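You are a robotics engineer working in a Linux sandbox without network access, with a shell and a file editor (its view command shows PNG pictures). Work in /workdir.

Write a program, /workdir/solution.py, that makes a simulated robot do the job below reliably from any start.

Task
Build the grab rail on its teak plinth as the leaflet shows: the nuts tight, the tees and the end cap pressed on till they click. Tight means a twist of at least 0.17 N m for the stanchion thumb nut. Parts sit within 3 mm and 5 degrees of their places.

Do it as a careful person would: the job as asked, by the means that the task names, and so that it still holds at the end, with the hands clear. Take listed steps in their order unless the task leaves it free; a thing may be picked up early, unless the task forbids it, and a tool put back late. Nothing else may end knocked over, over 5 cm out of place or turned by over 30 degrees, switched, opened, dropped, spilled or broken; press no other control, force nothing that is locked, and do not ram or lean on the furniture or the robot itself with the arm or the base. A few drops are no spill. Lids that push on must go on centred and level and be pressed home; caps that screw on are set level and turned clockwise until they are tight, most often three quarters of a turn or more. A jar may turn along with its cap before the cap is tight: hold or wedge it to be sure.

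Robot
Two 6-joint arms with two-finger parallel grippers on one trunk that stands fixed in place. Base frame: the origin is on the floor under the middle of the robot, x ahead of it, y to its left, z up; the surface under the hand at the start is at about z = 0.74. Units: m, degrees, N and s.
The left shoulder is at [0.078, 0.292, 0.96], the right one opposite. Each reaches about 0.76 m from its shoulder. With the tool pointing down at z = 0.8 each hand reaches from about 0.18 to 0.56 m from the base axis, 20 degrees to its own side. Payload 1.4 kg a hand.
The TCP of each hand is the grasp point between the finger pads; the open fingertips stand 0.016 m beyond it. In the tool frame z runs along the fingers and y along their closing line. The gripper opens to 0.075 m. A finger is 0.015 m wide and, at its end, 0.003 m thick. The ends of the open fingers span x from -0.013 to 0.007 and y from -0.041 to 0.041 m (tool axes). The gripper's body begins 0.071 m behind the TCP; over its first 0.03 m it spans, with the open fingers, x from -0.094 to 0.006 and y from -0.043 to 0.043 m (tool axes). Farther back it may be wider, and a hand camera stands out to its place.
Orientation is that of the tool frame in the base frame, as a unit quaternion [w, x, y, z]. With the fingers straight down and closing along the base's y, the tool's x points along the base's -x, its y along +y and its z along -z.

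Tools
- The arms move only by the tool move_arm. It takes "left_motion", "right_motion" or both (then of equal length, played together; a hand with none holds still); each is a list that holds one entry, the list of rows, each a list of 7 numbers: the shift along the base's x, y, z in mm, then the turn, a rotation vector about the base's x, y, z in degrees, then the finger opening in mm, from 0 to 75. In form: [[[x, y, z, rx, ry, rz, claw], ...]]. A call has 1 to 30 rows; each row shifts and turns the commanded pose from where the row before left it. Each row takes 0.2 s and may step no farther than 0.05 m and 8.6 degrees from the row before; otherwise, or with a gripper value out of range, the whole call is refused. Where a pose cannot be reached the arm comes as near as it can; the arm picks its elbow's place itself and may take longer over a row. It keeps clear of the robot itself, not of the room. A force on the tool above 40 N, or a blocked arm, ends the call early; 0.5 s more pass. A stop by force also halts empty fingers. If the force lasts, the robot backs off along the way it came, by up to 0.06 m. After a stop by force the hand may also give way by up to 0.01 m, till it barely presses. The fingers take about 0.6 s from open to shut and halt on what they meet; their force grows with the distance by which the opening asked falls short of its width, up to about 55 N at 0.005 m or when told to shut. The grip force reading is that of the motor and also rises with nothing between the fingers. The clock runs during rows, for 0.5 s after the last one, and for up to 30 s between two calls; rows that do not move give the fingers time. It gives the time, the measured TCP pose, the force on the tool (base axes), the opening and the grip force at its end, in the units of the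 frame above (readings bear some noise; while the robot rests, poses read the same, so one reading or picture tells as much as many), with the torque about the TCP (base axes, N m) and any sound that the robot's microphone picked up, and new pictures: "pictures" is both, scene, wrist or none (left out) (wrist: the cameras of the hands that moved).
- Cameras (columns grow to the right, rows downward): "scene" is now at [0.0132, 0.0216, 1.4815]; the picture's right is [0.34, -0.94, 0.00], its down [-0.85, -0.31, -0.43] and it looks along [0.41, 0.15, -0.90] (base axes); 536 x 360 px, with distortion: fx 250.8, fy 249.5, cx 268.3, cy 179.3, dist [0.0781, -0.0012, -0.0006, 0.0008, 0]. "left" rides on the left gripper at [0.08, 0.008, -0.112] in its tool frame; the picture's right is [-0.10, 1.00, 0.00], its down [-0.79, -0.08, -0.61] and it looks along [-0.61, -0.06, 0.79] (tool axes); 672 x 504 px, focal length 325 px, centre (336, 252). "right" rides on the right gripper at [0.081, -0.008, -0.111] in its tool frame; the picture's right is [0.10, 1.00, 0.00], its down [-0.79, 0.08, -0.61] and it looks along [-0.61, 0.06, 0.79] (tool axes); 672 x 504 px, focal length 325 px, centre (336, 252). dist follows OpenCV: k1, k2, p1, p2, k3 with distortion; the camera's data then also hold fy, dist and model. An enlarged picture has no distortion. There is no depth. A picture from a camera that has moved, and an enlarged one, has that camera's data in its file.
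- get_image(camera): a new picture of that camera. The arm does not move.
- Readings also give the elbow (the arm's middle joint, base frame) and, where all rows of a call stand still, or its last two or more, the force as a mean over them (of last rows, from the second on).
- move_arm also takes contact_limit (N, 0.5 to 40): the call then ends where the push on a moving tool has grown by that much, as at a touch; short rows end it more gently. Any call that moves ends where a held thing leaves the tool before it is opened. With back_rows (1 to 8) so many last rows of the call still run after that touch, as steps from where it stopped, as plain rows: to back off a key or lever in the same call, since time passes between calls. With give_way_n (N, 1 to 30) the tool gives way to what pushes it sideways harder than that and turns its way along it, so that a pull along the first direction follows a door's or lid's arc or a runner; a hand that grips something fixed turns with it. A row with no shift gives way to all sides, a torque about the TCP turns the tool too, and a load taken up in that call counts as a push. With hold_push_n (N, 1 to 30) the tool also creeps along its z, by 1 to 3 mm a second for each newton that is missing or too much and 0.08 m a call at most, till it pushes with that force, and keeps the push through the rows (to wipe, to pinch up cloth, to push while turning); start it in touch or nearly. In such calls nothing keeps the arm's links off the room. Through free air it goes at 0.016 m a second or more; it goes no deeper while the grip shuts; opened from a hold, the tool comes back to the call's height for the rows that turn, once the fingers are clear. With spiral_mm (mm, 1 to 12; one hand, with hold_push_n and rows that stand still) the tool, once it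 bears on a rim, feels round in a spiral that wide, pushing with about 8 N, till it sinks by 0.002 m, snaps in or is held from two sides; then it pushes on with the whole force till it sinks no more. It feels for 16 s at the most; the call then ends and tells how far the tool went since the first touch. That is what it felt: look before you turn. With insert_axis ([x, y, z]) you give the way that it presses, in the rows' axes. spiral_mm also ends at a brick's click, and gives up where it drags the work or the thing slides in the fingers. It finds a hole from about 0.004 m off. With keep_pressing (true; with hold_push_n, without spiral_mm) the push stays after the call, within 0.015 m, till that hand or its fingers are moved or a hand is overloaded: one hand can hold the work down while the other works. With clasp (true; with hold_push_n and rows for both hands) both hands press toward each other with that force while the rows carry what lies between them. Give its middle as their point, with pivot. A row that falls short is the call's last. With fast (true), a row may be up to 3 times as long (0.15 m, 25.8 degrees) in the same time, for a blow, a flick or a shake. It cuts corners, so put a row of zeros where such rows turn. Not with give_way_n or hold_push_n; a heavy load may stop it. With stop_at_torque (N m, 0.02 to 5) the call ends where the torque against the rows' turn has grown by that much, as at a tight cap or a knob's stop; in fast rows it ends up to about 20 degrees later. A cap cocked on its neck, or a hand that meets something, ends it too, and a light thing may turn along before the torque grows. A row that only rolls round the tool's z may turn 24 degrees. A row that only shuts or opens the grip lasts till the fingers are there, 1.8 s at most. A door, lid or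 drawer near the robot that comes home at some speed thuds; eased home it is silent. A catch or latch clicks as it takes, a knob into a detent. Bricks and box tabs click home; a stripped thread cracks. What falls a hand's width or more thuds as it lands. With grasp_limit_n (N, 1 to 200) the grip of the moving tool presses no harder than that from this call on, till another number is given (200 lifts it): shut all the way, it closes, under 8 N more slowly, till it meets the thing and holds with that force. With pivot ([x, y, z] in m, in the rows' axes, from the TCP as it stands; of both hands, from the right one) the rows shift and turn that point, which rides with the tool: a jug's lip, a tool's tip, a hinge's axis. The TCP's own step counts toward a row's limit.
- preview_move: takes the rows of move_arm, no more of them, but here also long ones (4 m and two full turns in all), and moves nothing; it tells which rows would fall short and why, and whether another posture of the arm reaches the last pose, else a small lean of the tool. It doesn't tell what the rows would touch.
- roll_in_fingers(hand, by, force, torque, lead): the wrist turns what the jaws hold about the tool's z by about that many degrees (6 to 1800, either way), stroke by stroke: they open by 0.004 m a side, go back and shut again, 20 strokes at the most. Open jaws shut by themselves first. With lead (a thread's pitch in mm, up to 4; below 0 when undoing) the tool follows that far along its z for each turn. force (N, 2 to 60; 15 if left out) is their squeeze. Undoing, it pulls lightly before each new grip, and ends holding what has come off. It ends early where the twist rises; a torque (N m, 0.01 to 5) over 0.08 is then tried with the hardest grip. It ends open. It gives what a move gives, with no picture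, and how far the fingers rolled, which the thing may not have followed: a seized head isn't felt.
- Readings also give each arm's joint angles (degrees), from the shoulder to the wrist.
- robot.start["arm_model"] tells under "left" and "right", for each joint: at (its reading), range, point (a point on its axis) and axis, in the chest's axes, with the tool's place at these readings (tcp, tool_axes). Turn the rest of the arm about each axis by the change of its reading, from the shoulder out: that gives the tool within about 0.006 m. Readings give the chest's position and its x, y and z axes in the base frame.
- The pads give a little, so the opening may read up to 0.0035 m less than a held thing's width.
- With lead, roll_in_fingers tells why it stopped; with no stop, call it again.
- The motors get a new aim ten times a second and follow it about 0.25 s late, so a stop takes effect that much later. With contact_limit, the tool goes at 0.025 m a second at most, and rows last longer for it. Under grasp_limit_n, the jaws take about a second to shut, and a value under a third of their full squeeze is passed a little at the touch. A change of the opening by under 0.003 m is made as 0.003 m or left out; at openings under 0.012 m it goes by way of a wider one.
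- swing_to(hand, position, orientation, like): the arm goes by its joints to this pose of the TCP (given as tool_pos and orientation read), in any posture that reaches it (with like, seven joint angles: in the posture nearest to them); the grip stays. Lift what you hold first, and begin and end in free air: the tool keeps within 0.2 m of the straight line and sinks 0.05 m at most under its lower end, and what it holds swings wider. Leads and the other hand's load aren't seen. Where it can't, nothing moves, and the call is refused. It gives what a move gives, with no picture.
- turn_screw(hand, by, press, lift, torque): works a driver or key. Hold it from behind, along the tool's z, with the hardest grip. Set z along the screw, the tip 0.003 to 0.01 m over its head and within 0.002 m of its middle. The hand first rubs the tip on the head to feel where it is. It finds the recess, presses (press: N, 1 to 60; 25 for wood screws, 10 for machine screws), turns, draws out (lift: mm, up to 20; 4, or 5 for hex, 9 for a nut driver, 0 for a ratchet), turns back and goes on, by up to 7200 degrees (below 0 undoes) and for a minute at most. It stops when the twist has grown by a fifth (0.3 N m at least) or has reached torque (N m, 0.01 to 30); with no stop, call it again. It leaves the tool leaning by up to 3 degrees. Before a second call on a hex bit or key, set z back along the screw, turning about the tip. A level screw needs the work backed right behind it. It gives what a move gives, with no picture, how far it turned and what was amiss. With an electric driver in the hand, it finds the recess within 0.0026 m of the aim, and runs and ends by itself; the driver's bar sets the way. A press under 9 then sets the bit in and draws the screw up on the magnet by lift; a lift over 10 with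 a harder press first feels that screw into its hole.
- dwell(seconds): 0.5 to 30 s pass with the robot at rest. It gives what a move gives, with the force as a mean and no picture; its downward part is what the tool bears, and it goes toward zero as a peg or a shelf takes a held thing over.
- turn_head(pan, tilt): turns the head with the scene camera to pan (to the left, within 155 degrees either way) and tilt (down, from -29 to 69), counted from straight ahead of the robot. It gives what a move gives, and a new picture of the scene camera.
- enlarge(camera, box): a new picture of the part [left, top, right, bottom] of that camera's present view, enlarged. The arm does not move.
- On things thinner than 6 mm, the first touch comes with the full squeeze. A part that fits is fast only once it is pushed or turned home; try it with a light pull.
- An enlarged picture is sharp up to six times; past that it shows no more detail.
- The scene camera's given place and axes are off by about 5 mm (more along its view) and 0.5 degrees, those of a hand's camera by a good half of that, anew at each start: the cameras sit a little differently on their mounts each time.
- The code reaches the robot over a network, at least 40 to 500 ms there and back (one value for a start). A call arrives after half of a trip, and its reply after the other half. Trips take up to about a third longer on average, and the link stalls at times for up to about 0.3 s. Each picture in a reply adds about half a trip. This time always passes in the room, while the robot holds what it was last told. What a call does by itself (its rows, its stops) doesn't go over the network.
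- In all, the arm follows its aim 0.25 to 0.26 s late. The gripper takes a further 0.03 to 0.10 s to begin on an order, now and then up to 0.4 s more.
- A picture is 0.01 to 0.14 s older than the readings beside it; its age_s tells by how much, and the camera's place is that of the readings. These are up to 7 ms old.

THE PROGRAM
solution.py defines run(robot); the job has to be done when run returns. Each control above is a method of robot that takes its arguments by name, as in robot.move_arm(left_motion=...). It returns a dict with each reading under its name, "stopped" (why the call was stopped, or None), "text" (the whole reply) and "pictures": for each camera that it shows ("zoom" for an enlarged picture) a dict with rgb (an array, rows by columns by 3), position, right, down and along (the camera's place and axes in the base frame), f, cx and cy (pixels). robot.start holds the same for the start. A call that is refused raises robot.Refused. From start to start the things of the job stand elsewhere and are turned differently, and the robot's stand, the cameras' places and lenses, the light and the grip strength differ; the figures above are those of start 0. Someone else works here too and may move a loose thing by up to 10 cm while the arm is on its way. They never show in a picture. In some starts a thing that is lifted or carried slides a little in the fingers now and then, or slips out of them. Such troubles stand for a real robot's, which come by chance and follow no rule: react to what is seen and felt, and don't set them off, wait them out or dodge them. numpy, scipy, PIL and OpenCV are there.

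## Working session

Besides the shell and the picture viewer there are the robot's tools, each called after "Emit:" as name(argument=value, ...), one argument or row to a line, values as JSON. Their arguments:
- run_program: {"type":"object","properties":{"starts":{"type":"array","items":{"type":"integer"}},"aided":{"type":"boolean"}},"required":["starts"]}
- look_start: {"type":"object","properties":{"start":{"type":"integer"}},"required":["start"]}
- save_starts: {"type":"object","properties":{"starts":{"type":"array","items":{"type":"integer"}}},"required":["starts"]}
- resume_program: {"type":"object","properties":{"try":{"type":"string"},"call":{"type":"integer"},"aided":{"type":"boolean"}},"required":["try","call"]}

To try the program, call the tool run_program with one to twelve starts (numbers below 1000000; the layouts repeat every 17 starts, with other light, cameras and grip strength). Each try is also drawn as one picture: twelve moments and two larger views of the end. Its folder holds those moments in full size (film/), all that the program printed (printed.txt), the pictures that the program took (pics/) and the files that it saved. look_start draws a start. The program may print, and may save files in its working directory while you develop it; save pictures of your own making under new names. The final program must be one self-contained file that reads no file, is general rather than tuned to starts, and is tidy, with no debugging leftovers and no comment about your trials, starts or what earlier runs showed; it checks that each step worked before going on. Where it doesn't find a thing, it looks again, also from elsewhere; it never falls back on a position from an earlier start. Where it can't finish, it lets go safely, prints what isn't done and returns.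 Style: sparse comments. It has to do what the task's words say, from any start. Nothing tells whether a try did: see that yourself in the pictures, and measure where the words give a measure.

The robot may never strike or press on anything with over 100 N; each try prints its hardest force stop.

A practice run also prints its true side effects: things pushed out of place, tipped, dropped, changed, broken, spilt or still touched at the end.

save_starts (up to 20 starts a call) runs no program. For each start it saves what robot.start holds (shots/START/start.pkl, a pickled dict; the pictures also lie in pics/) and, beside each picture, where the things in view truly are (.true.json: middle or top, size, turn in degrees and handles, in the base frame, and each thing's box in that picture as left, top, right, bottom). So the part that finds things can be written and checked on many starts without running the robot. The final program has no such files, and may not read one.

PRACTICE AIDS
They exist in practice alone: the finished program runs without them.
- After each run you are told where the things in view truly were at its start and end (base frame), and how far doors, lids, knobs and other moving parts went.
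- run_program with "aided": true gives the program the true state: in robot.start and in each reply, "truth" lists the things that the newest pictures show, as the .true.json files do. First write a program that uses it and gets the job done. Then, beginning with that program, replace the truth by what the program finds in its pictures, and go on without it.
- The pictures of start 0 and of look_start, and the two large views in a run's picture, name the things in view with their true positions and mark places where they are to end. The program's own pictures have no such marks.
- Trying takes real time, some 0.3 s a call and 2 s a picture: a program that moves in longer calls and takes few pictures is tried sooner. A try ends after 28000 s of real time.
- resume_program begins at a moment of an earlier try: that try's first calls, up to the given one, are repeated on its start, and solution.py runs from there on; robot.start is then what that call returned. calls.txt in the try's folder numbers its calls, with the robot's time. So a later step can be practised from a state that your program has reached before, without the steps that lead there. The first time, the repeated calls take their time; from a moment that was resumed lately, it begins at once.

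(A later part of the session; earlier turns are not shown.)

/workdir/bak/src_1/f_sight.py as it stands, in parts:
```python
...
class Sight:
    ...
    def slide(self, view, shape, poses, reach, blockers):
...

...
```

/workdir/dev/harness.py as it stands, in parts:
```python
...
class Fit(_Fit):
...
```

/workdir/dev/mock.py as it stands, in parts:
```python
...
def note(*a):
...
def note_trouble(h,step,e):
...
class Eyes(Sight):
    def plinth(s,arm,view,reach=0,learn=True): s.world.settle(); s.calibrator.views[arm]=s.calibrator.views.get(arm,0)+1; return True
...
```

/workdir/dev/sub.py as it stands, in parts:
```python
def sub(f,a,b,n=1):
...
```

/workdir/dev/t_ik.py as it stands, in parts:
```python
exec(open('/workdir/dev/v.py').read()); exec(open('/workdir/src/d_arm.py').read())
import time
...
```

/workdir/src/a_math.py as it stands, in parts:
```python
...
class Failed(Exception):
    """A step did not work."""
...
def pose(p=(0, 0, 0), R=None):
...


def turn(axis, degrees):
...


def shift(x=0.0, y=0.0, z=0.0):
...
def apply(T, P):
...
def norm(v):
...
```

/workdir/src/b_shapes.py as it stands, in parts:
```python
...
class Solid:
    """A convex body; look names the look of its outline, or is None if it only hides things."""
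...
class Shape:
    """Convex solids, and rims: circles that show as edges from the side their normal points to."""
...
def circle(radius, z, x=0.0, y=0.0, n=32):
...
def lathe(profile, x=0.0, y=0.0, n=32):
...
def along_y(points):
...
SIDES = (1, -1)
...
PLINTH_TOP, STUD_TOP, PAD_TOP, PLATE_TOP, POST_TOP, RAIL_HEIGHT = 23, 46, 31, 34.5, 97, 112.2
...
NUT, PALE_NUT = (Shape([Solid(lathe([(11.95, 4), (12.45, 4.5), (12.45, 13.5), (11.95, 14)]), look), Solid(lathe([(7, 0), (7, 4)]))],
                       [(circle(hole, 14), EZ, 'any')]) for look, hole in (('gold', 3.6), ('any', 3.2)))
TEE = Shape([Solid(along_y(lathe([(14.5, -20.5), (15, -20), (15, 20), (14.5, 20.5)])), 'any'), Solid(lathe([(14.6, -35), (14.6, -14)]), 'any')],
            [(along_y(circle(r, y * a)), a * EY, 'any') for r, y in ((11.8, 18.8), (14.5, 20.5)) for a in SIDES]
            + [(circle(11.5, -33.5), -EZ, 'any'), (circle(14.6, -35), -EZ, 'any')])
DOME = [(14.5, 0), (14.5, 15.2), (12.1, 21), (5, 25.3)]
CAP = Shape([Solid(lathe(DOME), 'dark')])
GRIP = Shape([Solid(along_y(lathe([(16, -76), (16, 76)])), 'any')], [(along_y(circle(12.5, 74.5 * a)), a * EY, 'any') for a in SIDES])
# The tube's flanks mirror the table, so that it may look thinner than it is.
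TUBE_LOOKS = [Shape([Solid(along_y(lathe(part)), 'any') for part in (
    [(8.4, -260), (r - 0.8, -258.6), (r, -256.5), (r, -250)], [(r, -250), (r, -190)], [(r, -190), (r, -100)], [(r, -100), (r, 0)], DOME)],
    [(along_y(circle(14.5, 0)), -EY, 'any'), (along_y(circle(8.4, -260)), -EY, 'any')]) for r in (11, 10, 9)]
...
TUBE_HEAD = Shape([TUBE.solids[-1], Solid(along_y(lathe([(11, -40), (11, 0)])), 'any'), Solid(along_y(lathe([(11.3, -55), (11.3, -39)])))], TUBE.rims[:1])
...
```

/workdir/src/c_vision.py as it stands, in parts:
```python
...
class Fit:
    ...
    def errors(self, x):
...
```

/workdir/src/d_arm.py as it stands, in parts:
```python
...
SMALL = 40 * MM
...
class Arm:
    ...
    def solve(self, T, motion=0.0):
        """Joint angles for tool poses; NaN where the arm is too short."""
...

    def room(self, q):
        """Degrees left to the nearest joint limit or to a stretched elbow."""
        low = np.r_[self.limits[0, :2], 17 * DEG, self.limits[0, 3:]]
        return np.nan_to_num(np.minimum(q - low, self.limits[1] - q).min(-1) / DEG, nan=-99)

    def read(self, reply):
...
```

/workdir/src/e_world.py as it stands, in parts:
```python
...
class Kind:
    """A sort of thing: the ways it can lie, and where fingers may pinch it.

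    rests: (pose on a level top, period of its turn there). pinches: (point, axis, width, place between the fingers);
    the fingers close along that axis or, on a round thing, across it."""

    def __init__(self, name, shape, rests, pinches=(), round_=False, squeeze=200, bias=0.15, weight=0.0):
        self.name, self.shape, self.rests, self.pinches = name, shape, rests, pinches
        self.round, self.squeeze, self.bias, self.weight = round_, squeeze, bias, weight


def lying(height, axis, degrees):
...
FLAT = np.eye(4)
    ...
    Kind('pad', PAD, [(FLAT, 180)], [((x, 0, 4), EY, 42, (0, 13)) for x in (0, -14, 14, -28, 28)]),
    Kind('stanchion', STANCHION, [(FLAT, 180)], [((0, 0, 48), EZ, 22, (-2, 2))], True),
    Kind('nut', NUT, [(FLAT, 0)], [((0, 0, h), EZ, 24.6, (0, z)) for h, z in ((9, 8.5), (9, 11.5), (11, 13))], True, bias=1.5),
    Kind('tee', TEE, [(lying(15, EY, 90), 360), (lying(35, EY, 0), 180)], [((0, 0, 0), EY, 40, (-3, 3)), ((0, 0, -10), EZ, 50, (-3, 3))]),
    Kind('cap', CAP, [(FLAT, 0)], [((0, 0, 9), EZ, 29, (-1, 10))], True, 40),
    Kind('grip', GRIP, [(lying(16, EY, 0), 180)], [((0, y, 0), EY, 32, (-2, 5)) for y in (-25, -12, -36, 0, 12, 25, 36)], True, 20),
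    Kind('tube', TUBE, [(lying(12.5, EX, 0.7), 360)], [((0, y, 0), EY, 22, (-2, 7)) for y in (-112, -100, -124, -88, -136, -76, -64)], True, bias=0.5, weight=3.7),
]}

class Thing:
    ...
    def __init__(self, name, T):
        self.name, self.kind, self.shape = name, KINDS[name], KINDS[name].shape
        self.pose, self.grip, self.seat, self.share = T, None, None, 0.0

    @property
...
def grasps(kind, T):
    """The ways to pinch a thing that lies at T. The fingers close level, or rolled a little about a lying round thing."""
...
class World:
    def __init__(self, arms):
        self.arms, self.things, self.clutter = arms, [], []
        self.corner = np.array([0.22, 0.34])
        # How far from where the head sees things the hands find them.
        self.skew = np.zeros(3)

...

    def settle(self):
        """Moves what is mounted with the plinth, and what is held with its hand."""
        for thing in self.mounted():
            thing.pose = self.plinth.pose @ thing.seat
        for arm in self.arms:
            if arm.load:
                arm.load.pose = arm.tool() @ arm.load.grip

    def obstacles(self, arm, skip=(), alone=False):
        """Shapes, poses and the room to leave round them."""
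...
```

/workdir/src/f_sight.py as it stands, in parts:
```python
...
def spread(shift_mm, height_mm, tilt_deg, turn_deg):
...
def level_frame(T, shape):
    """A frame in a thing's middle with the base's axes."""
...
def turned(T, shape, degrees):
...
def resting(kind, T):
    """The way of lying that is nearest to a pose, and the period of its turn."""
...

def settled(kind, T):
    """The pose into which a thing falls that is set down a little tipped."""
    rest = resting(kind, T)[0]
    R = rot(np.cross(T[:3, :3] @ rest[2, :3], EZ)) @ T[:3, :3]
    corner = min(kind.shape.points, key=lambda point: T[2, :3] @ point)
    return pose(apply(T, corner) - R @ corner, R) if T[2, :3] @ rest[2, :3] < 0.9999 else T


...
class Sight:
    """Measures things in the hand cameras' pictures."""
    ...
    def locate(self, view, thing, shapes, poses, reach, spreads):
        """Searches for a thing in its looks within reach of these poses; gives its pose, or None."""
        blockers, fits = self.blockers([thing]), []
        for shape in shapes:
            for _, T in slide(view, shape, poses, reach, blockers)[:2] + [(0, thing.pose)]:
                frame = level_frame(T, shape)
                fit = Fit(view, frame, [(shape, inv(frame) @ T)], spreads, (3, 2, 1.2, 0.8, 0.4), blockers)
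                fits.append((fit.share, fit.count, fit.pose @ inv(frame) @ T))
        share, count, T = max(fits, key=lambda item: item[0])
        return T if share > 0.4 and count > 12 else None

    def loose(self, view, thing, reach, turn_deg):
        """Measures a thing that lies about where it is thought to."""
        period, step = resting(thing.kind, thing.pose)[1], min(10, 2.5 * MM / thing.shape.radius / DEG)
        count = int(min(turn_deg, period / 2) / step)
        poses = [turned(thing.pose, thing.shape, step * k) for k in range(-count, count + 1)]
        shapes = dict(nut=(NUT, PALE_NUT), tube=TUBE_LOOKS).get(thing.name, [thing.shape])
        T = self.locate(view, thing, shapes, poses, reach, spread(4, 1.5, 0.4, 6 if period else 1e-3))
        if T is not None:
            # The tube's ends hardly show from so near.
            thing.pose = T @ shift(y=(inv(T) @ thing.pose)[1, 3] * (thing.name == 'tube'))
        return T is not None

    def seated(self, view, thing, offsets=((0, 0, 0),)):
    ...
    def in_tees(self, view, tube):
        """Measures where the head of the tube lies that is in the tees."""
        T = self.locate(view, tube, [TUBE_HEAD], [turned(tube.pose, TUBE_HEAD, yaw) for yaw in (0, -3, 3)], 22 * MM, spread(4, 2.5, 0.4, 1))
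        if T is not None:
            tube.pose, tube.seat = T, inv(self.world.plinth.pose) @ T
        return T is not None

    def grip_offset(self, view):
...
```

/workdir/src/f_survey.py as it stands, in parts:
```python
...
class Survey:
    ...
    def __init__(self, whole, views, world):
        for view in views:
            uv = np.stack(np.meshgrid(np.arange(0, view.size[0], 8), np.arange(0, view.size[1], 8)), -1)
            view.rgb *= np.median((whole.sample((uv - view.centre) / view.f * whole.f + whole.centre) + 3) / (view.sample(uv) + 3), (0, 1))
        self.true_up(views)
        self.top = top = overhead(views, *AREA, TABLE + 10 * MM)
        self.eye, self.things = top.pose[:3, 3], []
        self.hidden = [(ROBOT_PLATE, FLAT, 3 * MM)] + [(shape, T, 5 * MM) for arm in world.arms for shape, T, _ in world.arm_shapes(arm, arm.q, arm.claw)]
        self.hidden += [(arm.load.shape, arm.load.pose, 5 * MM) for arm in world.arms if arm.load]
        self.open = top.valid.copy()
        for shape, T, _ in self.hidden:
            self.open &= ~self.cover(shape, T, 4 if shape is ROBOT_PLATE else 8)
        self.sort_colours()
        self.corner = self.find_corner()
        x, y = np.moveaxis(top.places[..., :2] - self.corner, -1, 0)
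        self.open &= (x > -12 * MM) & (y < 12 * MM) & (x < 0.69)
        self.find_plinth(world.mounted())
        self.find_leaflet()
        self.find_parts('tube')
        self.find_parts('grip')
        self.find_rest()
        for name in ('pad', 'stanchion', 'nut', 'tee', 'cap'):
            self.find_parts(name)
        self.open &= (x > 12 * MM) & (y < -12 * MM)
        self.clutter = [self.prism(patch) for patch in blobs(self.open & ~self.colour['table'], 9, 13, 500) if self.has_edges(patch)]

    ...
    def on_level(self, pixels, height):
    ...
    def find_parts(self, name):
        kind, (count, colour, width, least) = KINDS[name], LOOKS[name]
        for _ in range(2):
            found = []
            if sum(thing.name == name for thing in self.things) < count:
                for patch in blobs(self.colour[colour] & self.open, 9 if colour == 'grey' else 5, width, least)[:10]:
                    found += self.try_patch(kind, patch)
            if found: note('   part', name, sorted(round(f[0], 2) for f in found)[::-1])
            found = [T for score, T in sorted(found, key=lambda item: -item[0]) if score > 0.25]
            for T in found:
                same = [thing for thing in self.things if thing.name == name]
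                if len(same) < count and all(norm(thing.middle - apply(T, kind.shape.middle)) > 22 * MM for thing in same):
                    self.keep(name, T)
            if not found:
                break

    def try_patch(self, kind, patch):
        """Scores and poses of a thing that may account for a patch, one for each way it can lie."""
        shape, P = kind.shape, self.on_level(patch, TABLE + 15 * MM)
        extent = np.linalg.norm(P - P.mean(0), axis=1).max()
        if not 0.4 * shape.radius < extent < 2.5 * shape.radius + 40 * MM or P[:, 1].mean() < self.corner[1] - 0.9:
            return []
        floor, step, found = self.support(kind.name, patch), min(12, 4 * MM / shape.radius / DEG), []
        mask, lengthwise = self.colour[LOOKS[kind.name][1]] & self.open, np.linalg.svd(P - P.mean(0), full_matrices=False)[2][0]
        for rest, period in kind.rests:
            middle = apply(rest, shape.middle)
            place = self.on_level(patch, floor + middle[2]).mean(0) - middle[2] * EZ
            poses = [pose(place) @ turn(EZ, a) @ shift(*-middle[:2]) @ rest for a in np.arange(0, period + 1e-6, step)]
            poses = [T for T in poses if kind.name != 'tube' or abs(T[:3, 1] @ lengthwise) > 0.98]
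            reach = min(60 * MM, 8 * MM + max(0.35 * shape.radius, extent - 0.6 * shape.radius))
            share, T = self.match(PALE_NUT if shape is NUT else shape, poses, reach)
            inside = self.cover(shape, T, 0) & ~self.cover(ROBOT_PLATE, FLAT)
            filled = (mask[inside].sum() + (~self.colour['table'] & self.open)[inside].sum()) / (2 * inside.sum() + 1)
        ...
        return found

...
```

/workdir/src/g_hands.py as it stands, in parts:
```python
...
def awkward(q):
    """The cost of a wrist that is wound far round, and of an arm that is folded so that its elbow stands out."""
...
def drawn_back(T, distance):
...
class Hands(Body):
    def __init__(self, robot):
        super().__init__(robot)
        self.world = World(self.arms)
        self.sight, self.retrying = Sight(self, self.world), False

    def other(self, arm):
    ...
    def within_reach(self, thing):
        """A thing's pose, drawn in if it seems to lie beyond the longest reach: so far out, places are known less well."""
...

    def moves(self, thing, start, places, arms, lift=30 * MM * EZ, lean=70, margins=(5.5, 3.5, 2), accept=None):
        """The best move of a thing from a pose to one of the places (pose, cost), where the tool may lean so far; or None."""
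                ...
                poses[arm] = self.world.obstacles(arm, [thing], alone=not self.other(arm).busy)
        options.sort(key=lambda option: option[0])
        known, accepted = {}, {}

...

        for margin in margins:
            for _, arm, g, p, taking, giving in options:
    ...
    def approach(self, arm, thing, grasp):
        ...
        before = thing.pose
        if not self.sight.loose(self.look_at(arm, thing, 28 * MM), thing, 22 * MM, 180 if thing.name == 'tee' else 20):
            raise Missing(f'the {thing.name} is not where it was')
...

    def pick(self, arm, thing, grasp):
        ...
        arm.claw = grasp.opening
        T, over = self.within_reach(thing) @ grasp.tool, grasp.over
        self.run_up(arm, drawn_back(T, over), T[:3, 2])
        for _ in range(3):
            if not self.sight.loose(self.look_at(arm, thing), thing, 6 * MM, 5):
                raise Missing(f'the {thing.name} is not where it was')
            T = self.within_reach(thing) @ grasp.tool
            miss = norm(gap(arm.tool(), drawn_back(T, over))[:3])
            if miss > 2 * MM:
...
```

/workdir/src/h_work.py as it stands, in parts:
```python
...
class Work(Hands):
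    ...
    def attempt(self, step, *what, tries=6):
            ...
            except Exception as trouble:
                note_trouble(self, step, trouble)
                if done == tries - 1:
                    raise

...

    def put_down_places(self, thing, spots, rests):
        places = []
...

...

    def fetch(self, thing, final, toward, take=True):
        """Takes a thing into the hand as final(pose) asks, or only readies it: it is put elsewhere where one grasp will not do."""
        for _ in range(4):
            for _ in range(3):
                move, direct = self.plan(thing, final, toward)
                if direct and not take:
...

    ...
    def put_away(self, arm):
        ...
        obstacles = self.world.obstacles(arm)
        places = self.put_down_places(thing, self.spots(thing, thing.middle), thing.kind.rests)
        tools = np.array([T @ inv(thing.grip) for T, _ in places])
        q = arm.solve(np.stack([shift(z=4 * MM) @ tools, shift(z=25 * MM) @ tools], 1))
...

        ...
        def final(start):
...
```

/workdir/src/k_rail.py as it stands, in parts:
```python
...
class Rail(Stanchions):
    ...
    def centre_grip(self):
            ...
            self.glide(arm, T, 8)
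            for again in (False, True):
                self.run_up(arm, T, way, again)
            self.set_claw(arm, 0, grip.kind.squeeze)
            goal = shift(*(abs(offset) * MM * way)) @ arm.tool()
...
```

```bash
cd /workdir && cat > /tmp/e3.py <<'EOF'
exec(open('/workdir/dev/sub.py').read())
sub('b_shapes.py','''                       [(circle(hole, 14), EZ, 'any')]) for look, hole in (('gold', 3.6), ('any', 3.2)))
TEE = Shape([Solid(along_y(lathe([(14.5, -20.5), (15, -20), (15, 20), (14.5, 20.5)])), 'any'), Solid(lathe([(14.6, -35), (14.6, -14)]), 'any')],
            [(along_y(circle(r, y * a)), a * EY, 'any') for r, y in ((11.8, 18.8), (14.5, 20.5)) for a in SIDES]
            + [(circle(11.5, -33.5), -EZ, 'any'), (circle(14.6, -35), -EZ, 'any')])
''','''                       [(circle(hole, 14), EZ, 'any'), (circle(hole, 0), -EZ, 'any'), (circle(6.8, 0), -EZ, 'any')])
                 for look, hole in (('gold', 3.6), ('any', 3.2)))
# The flanks of tees and tube mirror the table, so that these may look thinner than they are.
TEE, THIN_TEE = (Shape([Solid(along_y(lathe([(r - 0.5, -20), (r, -19.5), (r, 19.5), (r - 0.5, 20)])), 'any'),
                        Solid(lathe([(r - 0.4, -35), (r - 0.4, -14)]), 'any')],
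                       [(along_y(circle(rim, y * a)), a * EY, 'any') for rim, y in ((11.8, 18.8), (14.5, 20)) for a in SIDES]
                       + [(circle(11.5, -33.5), -EZ, 'any'), (circle(14.6, -35), -EZ, 'any')]) for r in (15, 13.4))
''')
sub('b_shapes.py','''# The tube's flanks mirror the table, so that it may look thinner than it is.
''','')
sub('e_world.py','''    rests: (pose on a level top, period of its turn there). pinches: (point, axis, width, place between the fingers);
    the fingers close along that axis or, on a round thing, across it."""

    def __init__(self, name, shape, rests, pinches=(), round_=False, squeeze=200, bias=0.15, weight=0.0):
        self.name, self.shape, self.rests, self.pinches = name, shape, rests, pinches
''','''    rests: (pose on a level top, period of its turn there), the handiest last; tumbles: the same, as after a fall.
    pinches: (point, axis, width, place between the fingers); the fingers close along that axis or, on a round thing, across it."""

    def __init__(self, name, shape, rests, pinches=(), round_=False, tumbles=(), squeeze=200, bias=0.15, weight=0.0):
        self.name, self.shape, self.usual, self.rests, self.pinches = name, shape, rests, [*tumbles, *rests], pinches
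''')
sub('e_world.py','''(-2, 2))], True),''','''(-2, 2))], True, [(lying(19.3, EX, 97.5), 360)]),''')
sub('e_world.py','''(11, 13))], True, bias=1.5),''','''(11, 13))], True,
         [(lying(14, EY, 180), 0), (lying(12.45, EY, 90), 360)], bias=1.5),''')
sub('e_world.py','''EZ, 50, (-3, 3))]),''','''EZ, 50, (-3, 3))], False,
         [(lying(20, EX, 90), 360)]),''')
sub('e_world.py','''(-1, 10))], True, 40),''','''(-1, 10))], True, [(lying(25.3, EY, 180), 0), (lying(14.5, EY, 90), 360)], 40),''')
sub('e_world.py','''25, 36)], True, 20),''','''25, 36)], True, squeeze=20),''')
sub('e_world.py','''-76, -64)], True, bias=0.5, weight=3.7),''','''-76, -64)], True,
         bias=0.5, weight=3.7),''')
sub('e_world.py','''        self.pose, self.grip, self.seat, self.share = T, None, None, 0.0
''','''        self.pose, self.origin, self.grip, self.seat, self.share = T, T, None, None, 0.0
''')
sub('e_world.py','''        self.arms, self.things, self.clutter = arms, [], []
''','''        self.arms, self.things, self.clutter, self.upset = arms, [], [], False
''')
sub('e_world.py','''    def settle(self):
''','''    def ways(self, kind):
        """The ways in which a thing may be lying."""
        return kind.rests if self.upset else kind.usual

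    def floor(self, point):
        """The height of the plinth or the table under a point."""
        x, y, _ = np.abs(apply(inv(self.plinth.pose), point))
        return TABLE + PLINTH_TOP * MM * (x < 72 * MM and y < 140 * MM)

    def settle(self):
''')
sub('f_sight.py','''def settled(kind, T):''','''def laid(shape, rest, place, angles):
    """Poses of a thing that lies in a way with its middle over a place, turned by these angles."""
    return [pose(place) @ turn(EZ, angle) @ shift(*-apply(rest, shape.middle)[:2]) @ rest for angle in angles]


def lowest(shape, T):
    return apply(T, shape.points)[:, 2].min()


def settled(kind, T):''')
sub('f_sight.py','''        """Searches for a thing in its looks within reach of these poses; gives its pose, or None."""
        blockers, fits = self.blockers([thing]), []
        for shape in shapes:
            for _, T in slide(view, shape, poses, reach, blockers)[:2] + [(0, thing.pose)]:
                frame = level_frame(T, shape)
                fit = Fit(view, frame, [(shape, inv(frame) @ T)], spreads, (3, 2, 1.2, 0.8, 0.4), blockers)
                fits.append((fit.share, fit.count, fit.pose @ inv(frame) @ T))
        share, count, T = max(fits, key=lambda item: item[0])
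        return T if share > 0.4 and count > 12 else None

    def loose(self, view, thing, reach, turn_deg):
        """Measures a thing that lies about where it is thought to."""
        period, step = resting(thing.kind, thing.pose)[1], min(10, 2.5 * MM / thing.shape.radius / DEG)
        count = int(min(turn_deg, period / 2) / step)
        poses = [turned(thing.pose, thing.shape, step * k) for k in range(-count, count + 1)]
        shapes = dict(nut=(NUT, PALE_NUT), tube=TUBE_LOOKS).get(thing.name, [thing.shape])
        T = self.locate(view, thing, shapes, poses, reach, spread(4, 1.5, 0.4, 6 if period else 1e-3))
        if T is not None:
            # The tube's ends hardly show from so near.
            thing.pose = T @ shift(y=(inv(T) @ thing.pose)[1, 3] * (thing.name == 'tube'))
        return T is not None
''','''        """Searches for a thing in its looks within reach of these poses; gives the share of its outline that shows, and its pose."""
        blockers, fits = self.blockers([thing]), []
        for shape in shapes:
            for _, T in slide(view, shape, poses, reach, blockers)[:2] + [(0, poses[0])]:
                frame = level_frame(T, shape)
                fit = Fit(view, frame, [(shape, inv(frame) @ T)], spreads, (3, 2, 1.2, 0.8, 0.5), blockers)
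                fits.append((fit.share * (fit.count > 12), fit.pose @ inv(frame) @ T))
        return max(fits, key=lambda item: item[0])

    def loose(self, view, thing, reach, anyhow=False):
        """Measures a thing that lies about where it is thought to; anyhow, it may have been turned or tipped."""
        shape, now, floor = thing.shape, resting(thing.kind, thing.pose), self.world.floor(thing.middle)
        shapes = dict(nut=(NUT, PALE_NUT), tee=(TEE, THIN_TEE), tube=TUBE_LOOKS).get(thing.name, [shape])
        step, found = min(10, 2.5 * MM / shape.radius / DEG), []
        for rest, period in [now] + [way for way in self.world.ways(thing.kind) if anyhow and way is not now]:
            if found:
                poses = laid(shape, rest, (*thing.middle[:2], floor), np.arange(0, period + 1e-6, step))
            else:
                count = int(min(5 if not anyhow else 180 if shape.radius < SMALL else 20, period / 2) / step)
                poses = [turned(thing.pose, shape, step * k) for k in sorted(range(-count, count + 1), key=abs)]
            share, T = self.locate(view, thing, shapes, poses, reach, spread(4, 1.5, 0.4, 6 if period else 1e-3))
            found.append((share - 0.04 * len(found[:1]), T))
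        note('   ways', thing.name, [round(share, 2) for share, _ in found])
        share, T = max(found, key=lambda item: item[0])
        if share < 0.38:
            return False
        # What looks smaller than it is would seem to lie under the top.
        ray = apply(T, shape.middle) - view.pose[:3, 3]
        T = shift(*ray / ray[2] * max(0, floor - 1.3 * MM - lowest(shape, T))) @ T
        # The tube's ends hardly show from so near.
        thing.pose = T @ shift(y=(inv(T) @ thing.pose)[1, 3] * (thing.name == 'tube'))
        return True
''')
sub('f_sight.py','''        T = self.locate(view, tube, [TUBE_HEAD], [turned(tube.pose, TUBE_HEAD, yaw) for yaw in (0, -3, 3)], 22 * MM, spread(4, 2.5, 0.4, 1))
        if T is not None:
            tube.pose, tube.seat = T, inv(self.world.plinth.pose) @ T
        return T is not None
''','''        share, T = self.locate(view, tube, [TUBE_HEAD], [turned(tube.pose, TUBE_HEAD, yaw) for yaw in (0, -3, 3)], 22 * MM, spread(4, 2.5, 0.4, 1))
        if share > 0.4:
            tube.pose, tube.seat = T, inv(self.world.plinth.pose) @ T
        return share > 0.4
''')
sub('f_survey.py','''        self.eye, self.things = top.pose[:3, 3], []
''','''        self.eye, self.things, self.world = top.pose[:3, 3], [], world
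''')
sub('f_survey.py','''        for _ in range(2):
            found = []
''','''        for again in (False, True):
            found, width = [], 13 if again and name == 'stanchion' else width
''')
sub('f_survey.py','''            if not found:
                break

    def try_patch''','''
    def try_patch''')
sub('f_survey.py','''        for rest, period in kind.rests:
            middle = apply(rest, shape.middle)
            place = self.on_level(patch, floor + middle[2]).mean(0) - middle[2] * EZ
            poses = [pose(place) @ turn(EZ, a) @ shift(*-middle[:2]) @ rest for a in np.arange(0, period + 1e-6, step)]
''','''        for rest, period in kind.usual if kind.name == 'nut' else self.world.ways(kind):
            height = apply(rest, shape.middle)[2]
            poses = laid(shape, rest, self.on_level(patch, floor + height).mean(0) - height * EZ, np.arange(0, period + 1e-6, step))
''')
sub('d_arm.py','''    def room(self, q):
        """Degrees left to the nearest joint limit or to a stretched elbow."""
        low = np.r_[self.limits[0, :2], 17 * DEG, self.limits[0, 3:]]''','''    def room(self, q, stretched=17):
        """Degrees left to the nearest joint limit or to a stretched elbow."""
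        low = np.r_[self.limits[0, :2], stretched * DEG, self.limits[0, 3:]]''')
sub('g_hands.py','''        self.sight, self.retrying = Sight(self, self.world), False
''','''        self.sight, self.retrying, self.stretched = Sight(self, self.world), False, 17
''')
old=open('/workdir/src/g_hands.py').read()
a=old.index('    def moves(self'); b=old.index('        options.sort(key')
sub('g_hands.py',old[a:b],'''    def reaching(self, arm, T):
        """A tool pose, drawn in by a few mm if the arm is too short for it."""
        way = arm.points[0] - T[:3, 3]
        poses = np.array([shift(*way / norm(way) * k * MM) @ T for k in range(9)])
        return poses[np.argmax(arm.room(arm.solve(poses)) > 1.5)]

    def moves(self, thing, start, places, arms, lift=30 * MM * EZ, lean=70, level=False, accept=None):
        """The best move of a thing from a pose to one of the places (pose, cost), where the tool may lean so far; or None."""
        found = grasps(thing.kind, start)
        if not found or not places:
            return None
        tools, costs = np.array([grasp.tool for grasp in found]), np.array([grasp.cost for grasp in found])
        above = np.array([drawn_back(grasp.tool, grasp.over + 14 * MM) for grasp in found])
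        ends, prices = np.array([T for T, _ in places]), np.array([cost for _, cost in places])
        fair = ends[:, 2, :3] @ tools[:, :3, 2].T < -math.cos(lean * DEG)
        if level:
            fair &= np.abs(ends[:, 2, :3] @ tools[:, :3, 1].T) < np.abs(tools[:, :3, 1] @ start[2, :3]) + 0.1
        start = shift(z=max(0, TABLE - lowest(thing.shape, start))) @ start
        up, options, poses = shift(z=4 * MM), [], {}
        for arm in (arm for arm in arms if not arm.busy):
            taking = arm.solve(np.stack([up @ start @ tools, start @ above, shift(z=22 * MM) @ start @ tools], -3))
            ease = arm.room(taking, self.stretched).min(-1)
            p, g = np.nonzero(fair & (ease > 2))
            if len(g):
                T = ends[p] @ tools[g]
                giving = arm.solve(np.stack([up @ T, drawn_back(T, 30 * MM), shift(*lift) @ T], -3))
                room = arm.room(giving).min(-1)
                cost = costs[g] + prices[p] + (10 / np.maximum(room, 1)) ** 1.5 + (8 / ease[g]) ** 1.5 + awkward(giving[:, 0]) + awkward(taking[g, 0])
                options += [(cost[k], arm, g[k], p[k], taking[g[k]], giving[k]) for k in np.flatnonzero(room > 4)]
                poses[arm] = self.world.obstacles(arm, [thing], alone=not self.other(arm).busy)
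''')
sub('g_hands.py','for margin in margins:','for margin in (5.5, 3.5, 2):')
sub('g_hands.py','''thing, 22 * MM, 180 if thing.name == 'tee' else 20):''','''thing, 22 * MM, anyhow=True):''')
sub('g_hands.py','''        T, over = self.within_reach(thing) @ grasp.tool, grasp.over
''','''        T, over, thing.origin = self.reaching(arm, thing.pose @ grasp.tool), grasp.over, thing.pose
''')
sub('g_hands.py','''thing, 6 * MM, 5):''','''thing, 6 * MM):''')
sub('g_hands.py','''            T = self.within_reach(thing) @ grasp.tool
''','''            T = self.reaching(arm, thing.pose @ grasp.tool)
''')
old=open('/workdir/src/h_work.py').read()
a=old.index('    def put_down_places'); b=old.index('    def fetch')
sub('h_work.py',old[a:b],'''    def put_down_places(self, thing, spots, rests, tipped=False):
        """Places (pose, cost) at these spots; a thing that is set down a little tipped rights itself."""
        places, tips = [], [(FLAT, 0)] + [(turn(axis, side * 12), 2.0) for axis in (EX, EY) for side in SIDES] * tipped
        for (point, cost), (rest, period), (tip, more) in itertools.product(spots, rests, tips):
            angles = range(0, 360, 20 if period or tipped else 60)
            places += [(T, cost + more) for T in laid(thing.shape, shift(z=-lowest(thing.shape, tip @ rest)) @ tip @ rest, point, angles)]
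        return places

    def plan(self, thing, final, toward):
        """The next move toward the one that final(pose) gives, and whether it is that one itself."""
        start, rests, spots = self.within_reach(thing), thing.kind.rests, functools.cache(lambda: self.spots(thing, toward))

        def relay(start, rest, accept=None):
            for first in range(0, len(spots()), 4):
                places = self.put_down_places(thing, spots()[first:first + 4], [rest], rest is not resting(thing.kind, start))
                if move := self.moves(thing, start, places, self.arms, level=True, accept=accept):
                    return move

        def handy(T):
            return relay(T, rests[-1], final)

        now = resting(thing.kind, start)
        between = rests[1] if now is rests[0] and len(rests) > 2 else now
        # An arm that is nearly stretched has no reach to spare for errors.
        for self.stretched in (30, 17):
            if move := final(start):
                return move, True
            if move := handy(start) or relay(start, between, handy) or between is not now and relay(start, now, lambda T: relay(T, between)):
                return move, False
        raise Failed(f'no way to take the {thing.name} to its place')

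''')
sub('h_work.py','''        for _ in range(4):
            for _ in range(3):
                move, direct''','''        for _ in range(7):
            for _ in range(3):
                move, direct''')
sub('h_work.py','''        places = self.put_down_places(thing, self.spots(thing, thing.middle), thing.kind.rests)
''','''        places = self.put_down_places(thing, self.spots(thing, thing.middle), thing.kind.rests) + [(thing.origin, 6)]
''')
sub('h_work.py','''                note_trouble(self, step, trouble)
''','''                note_trouble(self, step, trouble)
                self.world.upset = True
''')
EOF
python3 /tmp/e3.py; cat >> dev/harness.py <<'EOF'
_restore9=restore
def restore(path,robot):
    h=_restore9(path,robot); h.__dict__.setdefault('stretched',17); h.world.__dict__.setdefault('upset',False)
    for t in h.world.things: t.__dict__.setdefault('origin',t.pose)
    return h
EOF
sed -n 1,24p dev/mock.py; sed -n 70,100p dev/mock.py
```

```text
# offline planning test of the whole job: python3 dev/mock.py [-v] [-r seed] layouts...
exec(open('/workdir/dev/off.py').read())
import traceback
VERB='-v' in sys.argv
DEAD_BAND=DEAD_BAND*1e-3; KINDS['tube'].weight=0
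LOG=[]
def note(*a):
    if a[0] in('retake','window'): LOG.append(a[0]+' '+' '.join(str(np.round(x,1)) if isinstance(x,np.ndarray) else str(x) for x in a[1:]))
def note_trouble(h,step,e):
    tb=traceback.extract_tb(e.__traceback__)
    print('   TROUBLE',step.__name__,type(e).__name__,e,'@','>'.join(f.name for f in tb[1:]),tb[-1].lineno,flush=True); globals()['TB']=e.__traceback__
def checkpoint(h,k): pass
def nut_truth(n): pass
class Eyes(Sight):
    def plinth(s,arm,view,reach=0,learn=True): s.world.settle(); s.calibrator.views[arm]=s.calibrator.views.get(arm,0)+1; return True
    def loose(s,*a): return True
    def fingers(s,*a): pass
    def seated(s,view,thing,*a): return thing.seat
    def held(s,*a): s.world.settle(); return True
    def watched(s,*a): s.world.settle(); return True
    def in_tees(s,*a): return True
    def grip_offset(s,v): s.n=getattr(s,'n',0)+1; return -2.5 if s.n==1 else 0
class Mock(Job):
    rows_n=0; low=(99,)
    return h
if __name__=='__main__':
    args=[a for a in sys.argv[1:] if a!='-v']; seed=first=0
    while args and args[0][0]=='-':
        if args[0]=='-r': seed=int(args[1])
        if args[0]=='-f': first=int(args[1])
        args=args[2:]
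    for k in map(int,args or range(17)):
        h=mock(k,seed); LOG.clear(); t=time.process_time(); w=h.world
        print('LAYOUT',k,np.round(w.plinth.pose[:2,3]/MM),'corner',np.round(w.corner/MM),{n:len(w.all(n)) for n,l in LOOKS.items() if len(w.all(n))!=l[0]} or '',flush=True)
        h.build(first)
        print('   cpu %.0f s, %.0f s of rows;'%(time.process_time()-t,h.rows_n*.2),'; '.join(l for l in LOG if VERB or l.startswith('RELAY')).replace('; ','\n      ' if VERB else '; '),flush=True)
```

```bash
cd /workdir && wc -l src/*.py && ls dev && cat dev/mk.sh && cat dev/mock.py
```

```text
    86 src/a_math.py
   128 src/b_shapes.py
   206 src/c_vision.py
   258 src/d_arm.py
   221 src/e_world.py
   260 src/f_sight.py
   229 src/f_survey.py
   303 src/g_hands.py
   247 src/h_work.py
   182 src/j_job.py
   355 src/k_rail.py
    44 src/m_run.py
  2519 total
an2.py
bl.py
build.py
cal.pkl
cal1.py
cal2.py
cal3.py
fing.py
fing2.py
fing3.py
full.py
geo1.py
geo2.py
harness.py
kin0.py
lay.py
mk.sh
mock.py
n.sh
off.py
p1.py
p2.py
p3.py
p4.py
p5.py
p6.py
p_survey.py
p_tube.py
pic.sh
probe_base.py
reach.py
reach2.py
rest.py
stair.py
sub.py
sv.py
sv2.py
sv3.py
t.sh
t_arm.py
t_arm2.py
t_ik.py
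t_survey.py
tee_t.py
util.py
v.py
w1.py
w2.py
w3.py
win.py
win2.py
z1.py
z2.py
z3.py
zo.py
zo2.py
zs.py
#!/bin/bash
cd /workdir; export OMP_NUM_THREADS=1; (python3 dev/mock.py "$@" 0 1 2 3 4 5 6 7 8 > /tmp/m1.txt 2>&1 & python3 dev/mock.py "$@" 9 10 11 12 13 14 15 16 > /tmp/m2.txt 2>&1; wait); cat /tmp/m1.txt /tmp/m2.txt | grep -v 'is built' | sed -E 's/RELAY //g; s/\. +/ /g; s/\.\]/]/g; s/ corner.*//' | paste -sd' ' | sed 's/LAYOUT/\n/g' | cut -c1-260
# offline planning test of the whole job: python3 dev/mock.py [-v] [-r seed] layouts...
exec(open('/workdir/dev/off.py').read())
import traceback
VERB='-v' in sys.argv
DEAD_BAND=DEAD_BAND*1e-3; KINDS['tube'].weight=0
LOG=[]
def note(*a):
    if a[0] in('retake','window'): LOG.append(a[0]+' '+' '.join(str(np.round(x,1)) if isinstance(x,np.ndarray) else str(x) for x in a[1:]))
def note_trouble(h,step,e):
    tb=traceback.extract_tb(e.__traceback__)
    print('   TROUBLE',step.__name__,type(e).__name__,e,'@','>'.join(f.name for f in tb[1:]),tb[-1].lineno,flush=True); globals()['TB']=e.__traceback__
def checkpoint(h,k): pass
def nut_truth(n): pass
class Eyes(Sight):
    def plinth(s,arm,view,reach=0,learn=True): s.world.settle(); s.calibrator.views[arm]=s.calibrator.views.get(arm,0)+1; return True
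    def loose(s,*a): return True
    def fingers(s,*a): pass
    def seated(s,view,thing,*a): return thing.seat
    def held(s,*a): s.world.settle(); return True
    def watched(s,*a): s.world.settle(); return True
    def in_tees(s,*a): return True
    def grip_offset(s,v): s.n=getattr(s,'n',0)+1; return -2.5 if s.n==1 else 0
class Mock(Job):
    rows_n=0; low=(99,)
    def play(s,aims,**o):
        for arm,rows in aims.items():
            if arm.room(rows[:,:6]).min()<-1: print('   LIMIT',arm.name,traceback.extract_stack()[-3].name,traceback.extract_stack()[-2].name)
            arm.q=rows[-1,:6].copy(); arm.aim=arm.q.copy(); arm.in_step=True
            if rows.shape[1]>6: arm.claw=rows[-1,6]
            if arm.claw>0: arm.width=arm.claw
        s.rows_n+=max(map(len,aims.values()))+3
    def regain_step(s,arm): arm.in_step=True
    def look(s,*a): return type('V',(),dict(pose=FLAT))()
    def set_claw(s,arm,opening,squeeze=200):
        arm.claw=opening; f=sys._getframe(1).f_locals
        arm.width=opening or (f['best'].width if 'best' in f else f['grasp'].width if 'grasp' in f else 6)
    def survey(s):
        for a in s.arms: s.park(a)
        s.plinth_from_head=s.world.plinth.middle
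    def inspect(s): s.park(s.right)
    def press(s,*a):
        for arm,T in a[0].items(): assert not np.isnan(s.strain(arm,T,a[1][arm])).any()
        return True
    def pick(s,arm,thing,grasp):
        T=thing.pose@grasp.tool
        LOG.append('pick %s %s lean %.0f q %s'%(thing.name,arm.name,math.degrees(math.acos(min(1,-T[2,2]))),np.round(arm.solve(T)/DEG)))
        super().pick(arm,thing,grasp)
    def put_down(s,arm,place):
        LOG.append('RELAY %s %s'%(arm.load.name,np.round(place[:3,3]/MM))); super().put_down(arm,place)
    def screw(s,nut):
        arm,pitch,first,last=s.stroke_window(nut); note('window',arm.name,pitch,first-last)
        s.park(s.other(arm)); arm.claw=36
        s.travel(arm,arm.solve(shift(z=25*MM)@s.nut_tool(nut,first,pitch))); s.run_up(arm,shift(z=14*MM)@s.nut_tool(nut,first,pitch),-EZ)
        nut.seat=shift(*nut.seat[:2,3],PLATE_TOP*MM); s.advance(arm,s.nut_tool(nut,last,pitch)); s.withdraw(arm); s.rows_n+=600*90/(first-last)
    def shove(s,y): return super().shove(max(y,TUBE_HOME))
    def leave_tube(s): LOG.append('RELAY let go at %.0f'%s.tube_place()); super().leave_tube()
    def start_tube(s): super().start_tube(); LOG.append('RELAY tube y %.0f x %.1f q6 %.0f room %.0f'%(inv(s.left.load.grip)[1,3]/MM,s.left.load.grip[0,1],s.left.q[5]/DEG,s.left.room(s.left.q)))
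    def drag(s,goals):
        w=s.world; super().drag(goals)
        push=apply(goals[0],PLINTH.points)[:,0].max()-apply(w.one('rest').pose,REST.points)[:,0].min()
        for n in('rest','tube','grip'): w.one(n).pose[0,3]+=max(0,push)
    def attempt(s,step,*what,tries=6): return super().attempt(step,*what,tries=1)
    def give_up(s): s.failed=True
def mock(k,seed=0):
    h=offline(k); h.__class__=Mock; h.sight.__class__=Eyes; w=h.world; R=np.random.default_rng(seed*100+k)
    things,w.corner,cl=pickle.load(open(f'/workdir/worlds/{k}.pkl','rb')); w.things=[Thing(*t) for t in things]; w.clutter=[Shape([Solid(c)]) for c in cl]
    for a in h.arms:
        a.calibration[:]=0
        if seed: a.calibration[:6]=R.normal(size=6)*1.6*DEG
    return h
if __name__=='__main__':
    args=[a for a in sys.argv[1:] if a!='-v']; seed=first=0
    while args and args[0][0]=='-':
        if args[0]=='-r': seed=int(args[1])
        if args[0]=='-f': first=int(args[1])
        args=args[2:]
    for k in map(int,args or range(17)):
        h=mock(k,seed); LOG.clear(); t=time.process_time(); w=h.world
        print('LAYOUT',k,np.round(w.plinth.pose[:2,3]/MM),'corner',np.round(w.corner/MM),{n:len(w.all(n)) for n,l in LOOKS.items() if len(w.all(n))!=l[0]} or '',flush=True)
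        h.build(first)
        print('   cpu %.0f s, %.0f s of rows;'%(time.process_time()-t,h.rows_n*.2),'; '.join(l for l in LOG if VERB or l.startswith('RELAY')).replace('; ','\n      ' if VERB else '; '),flush=True)
```

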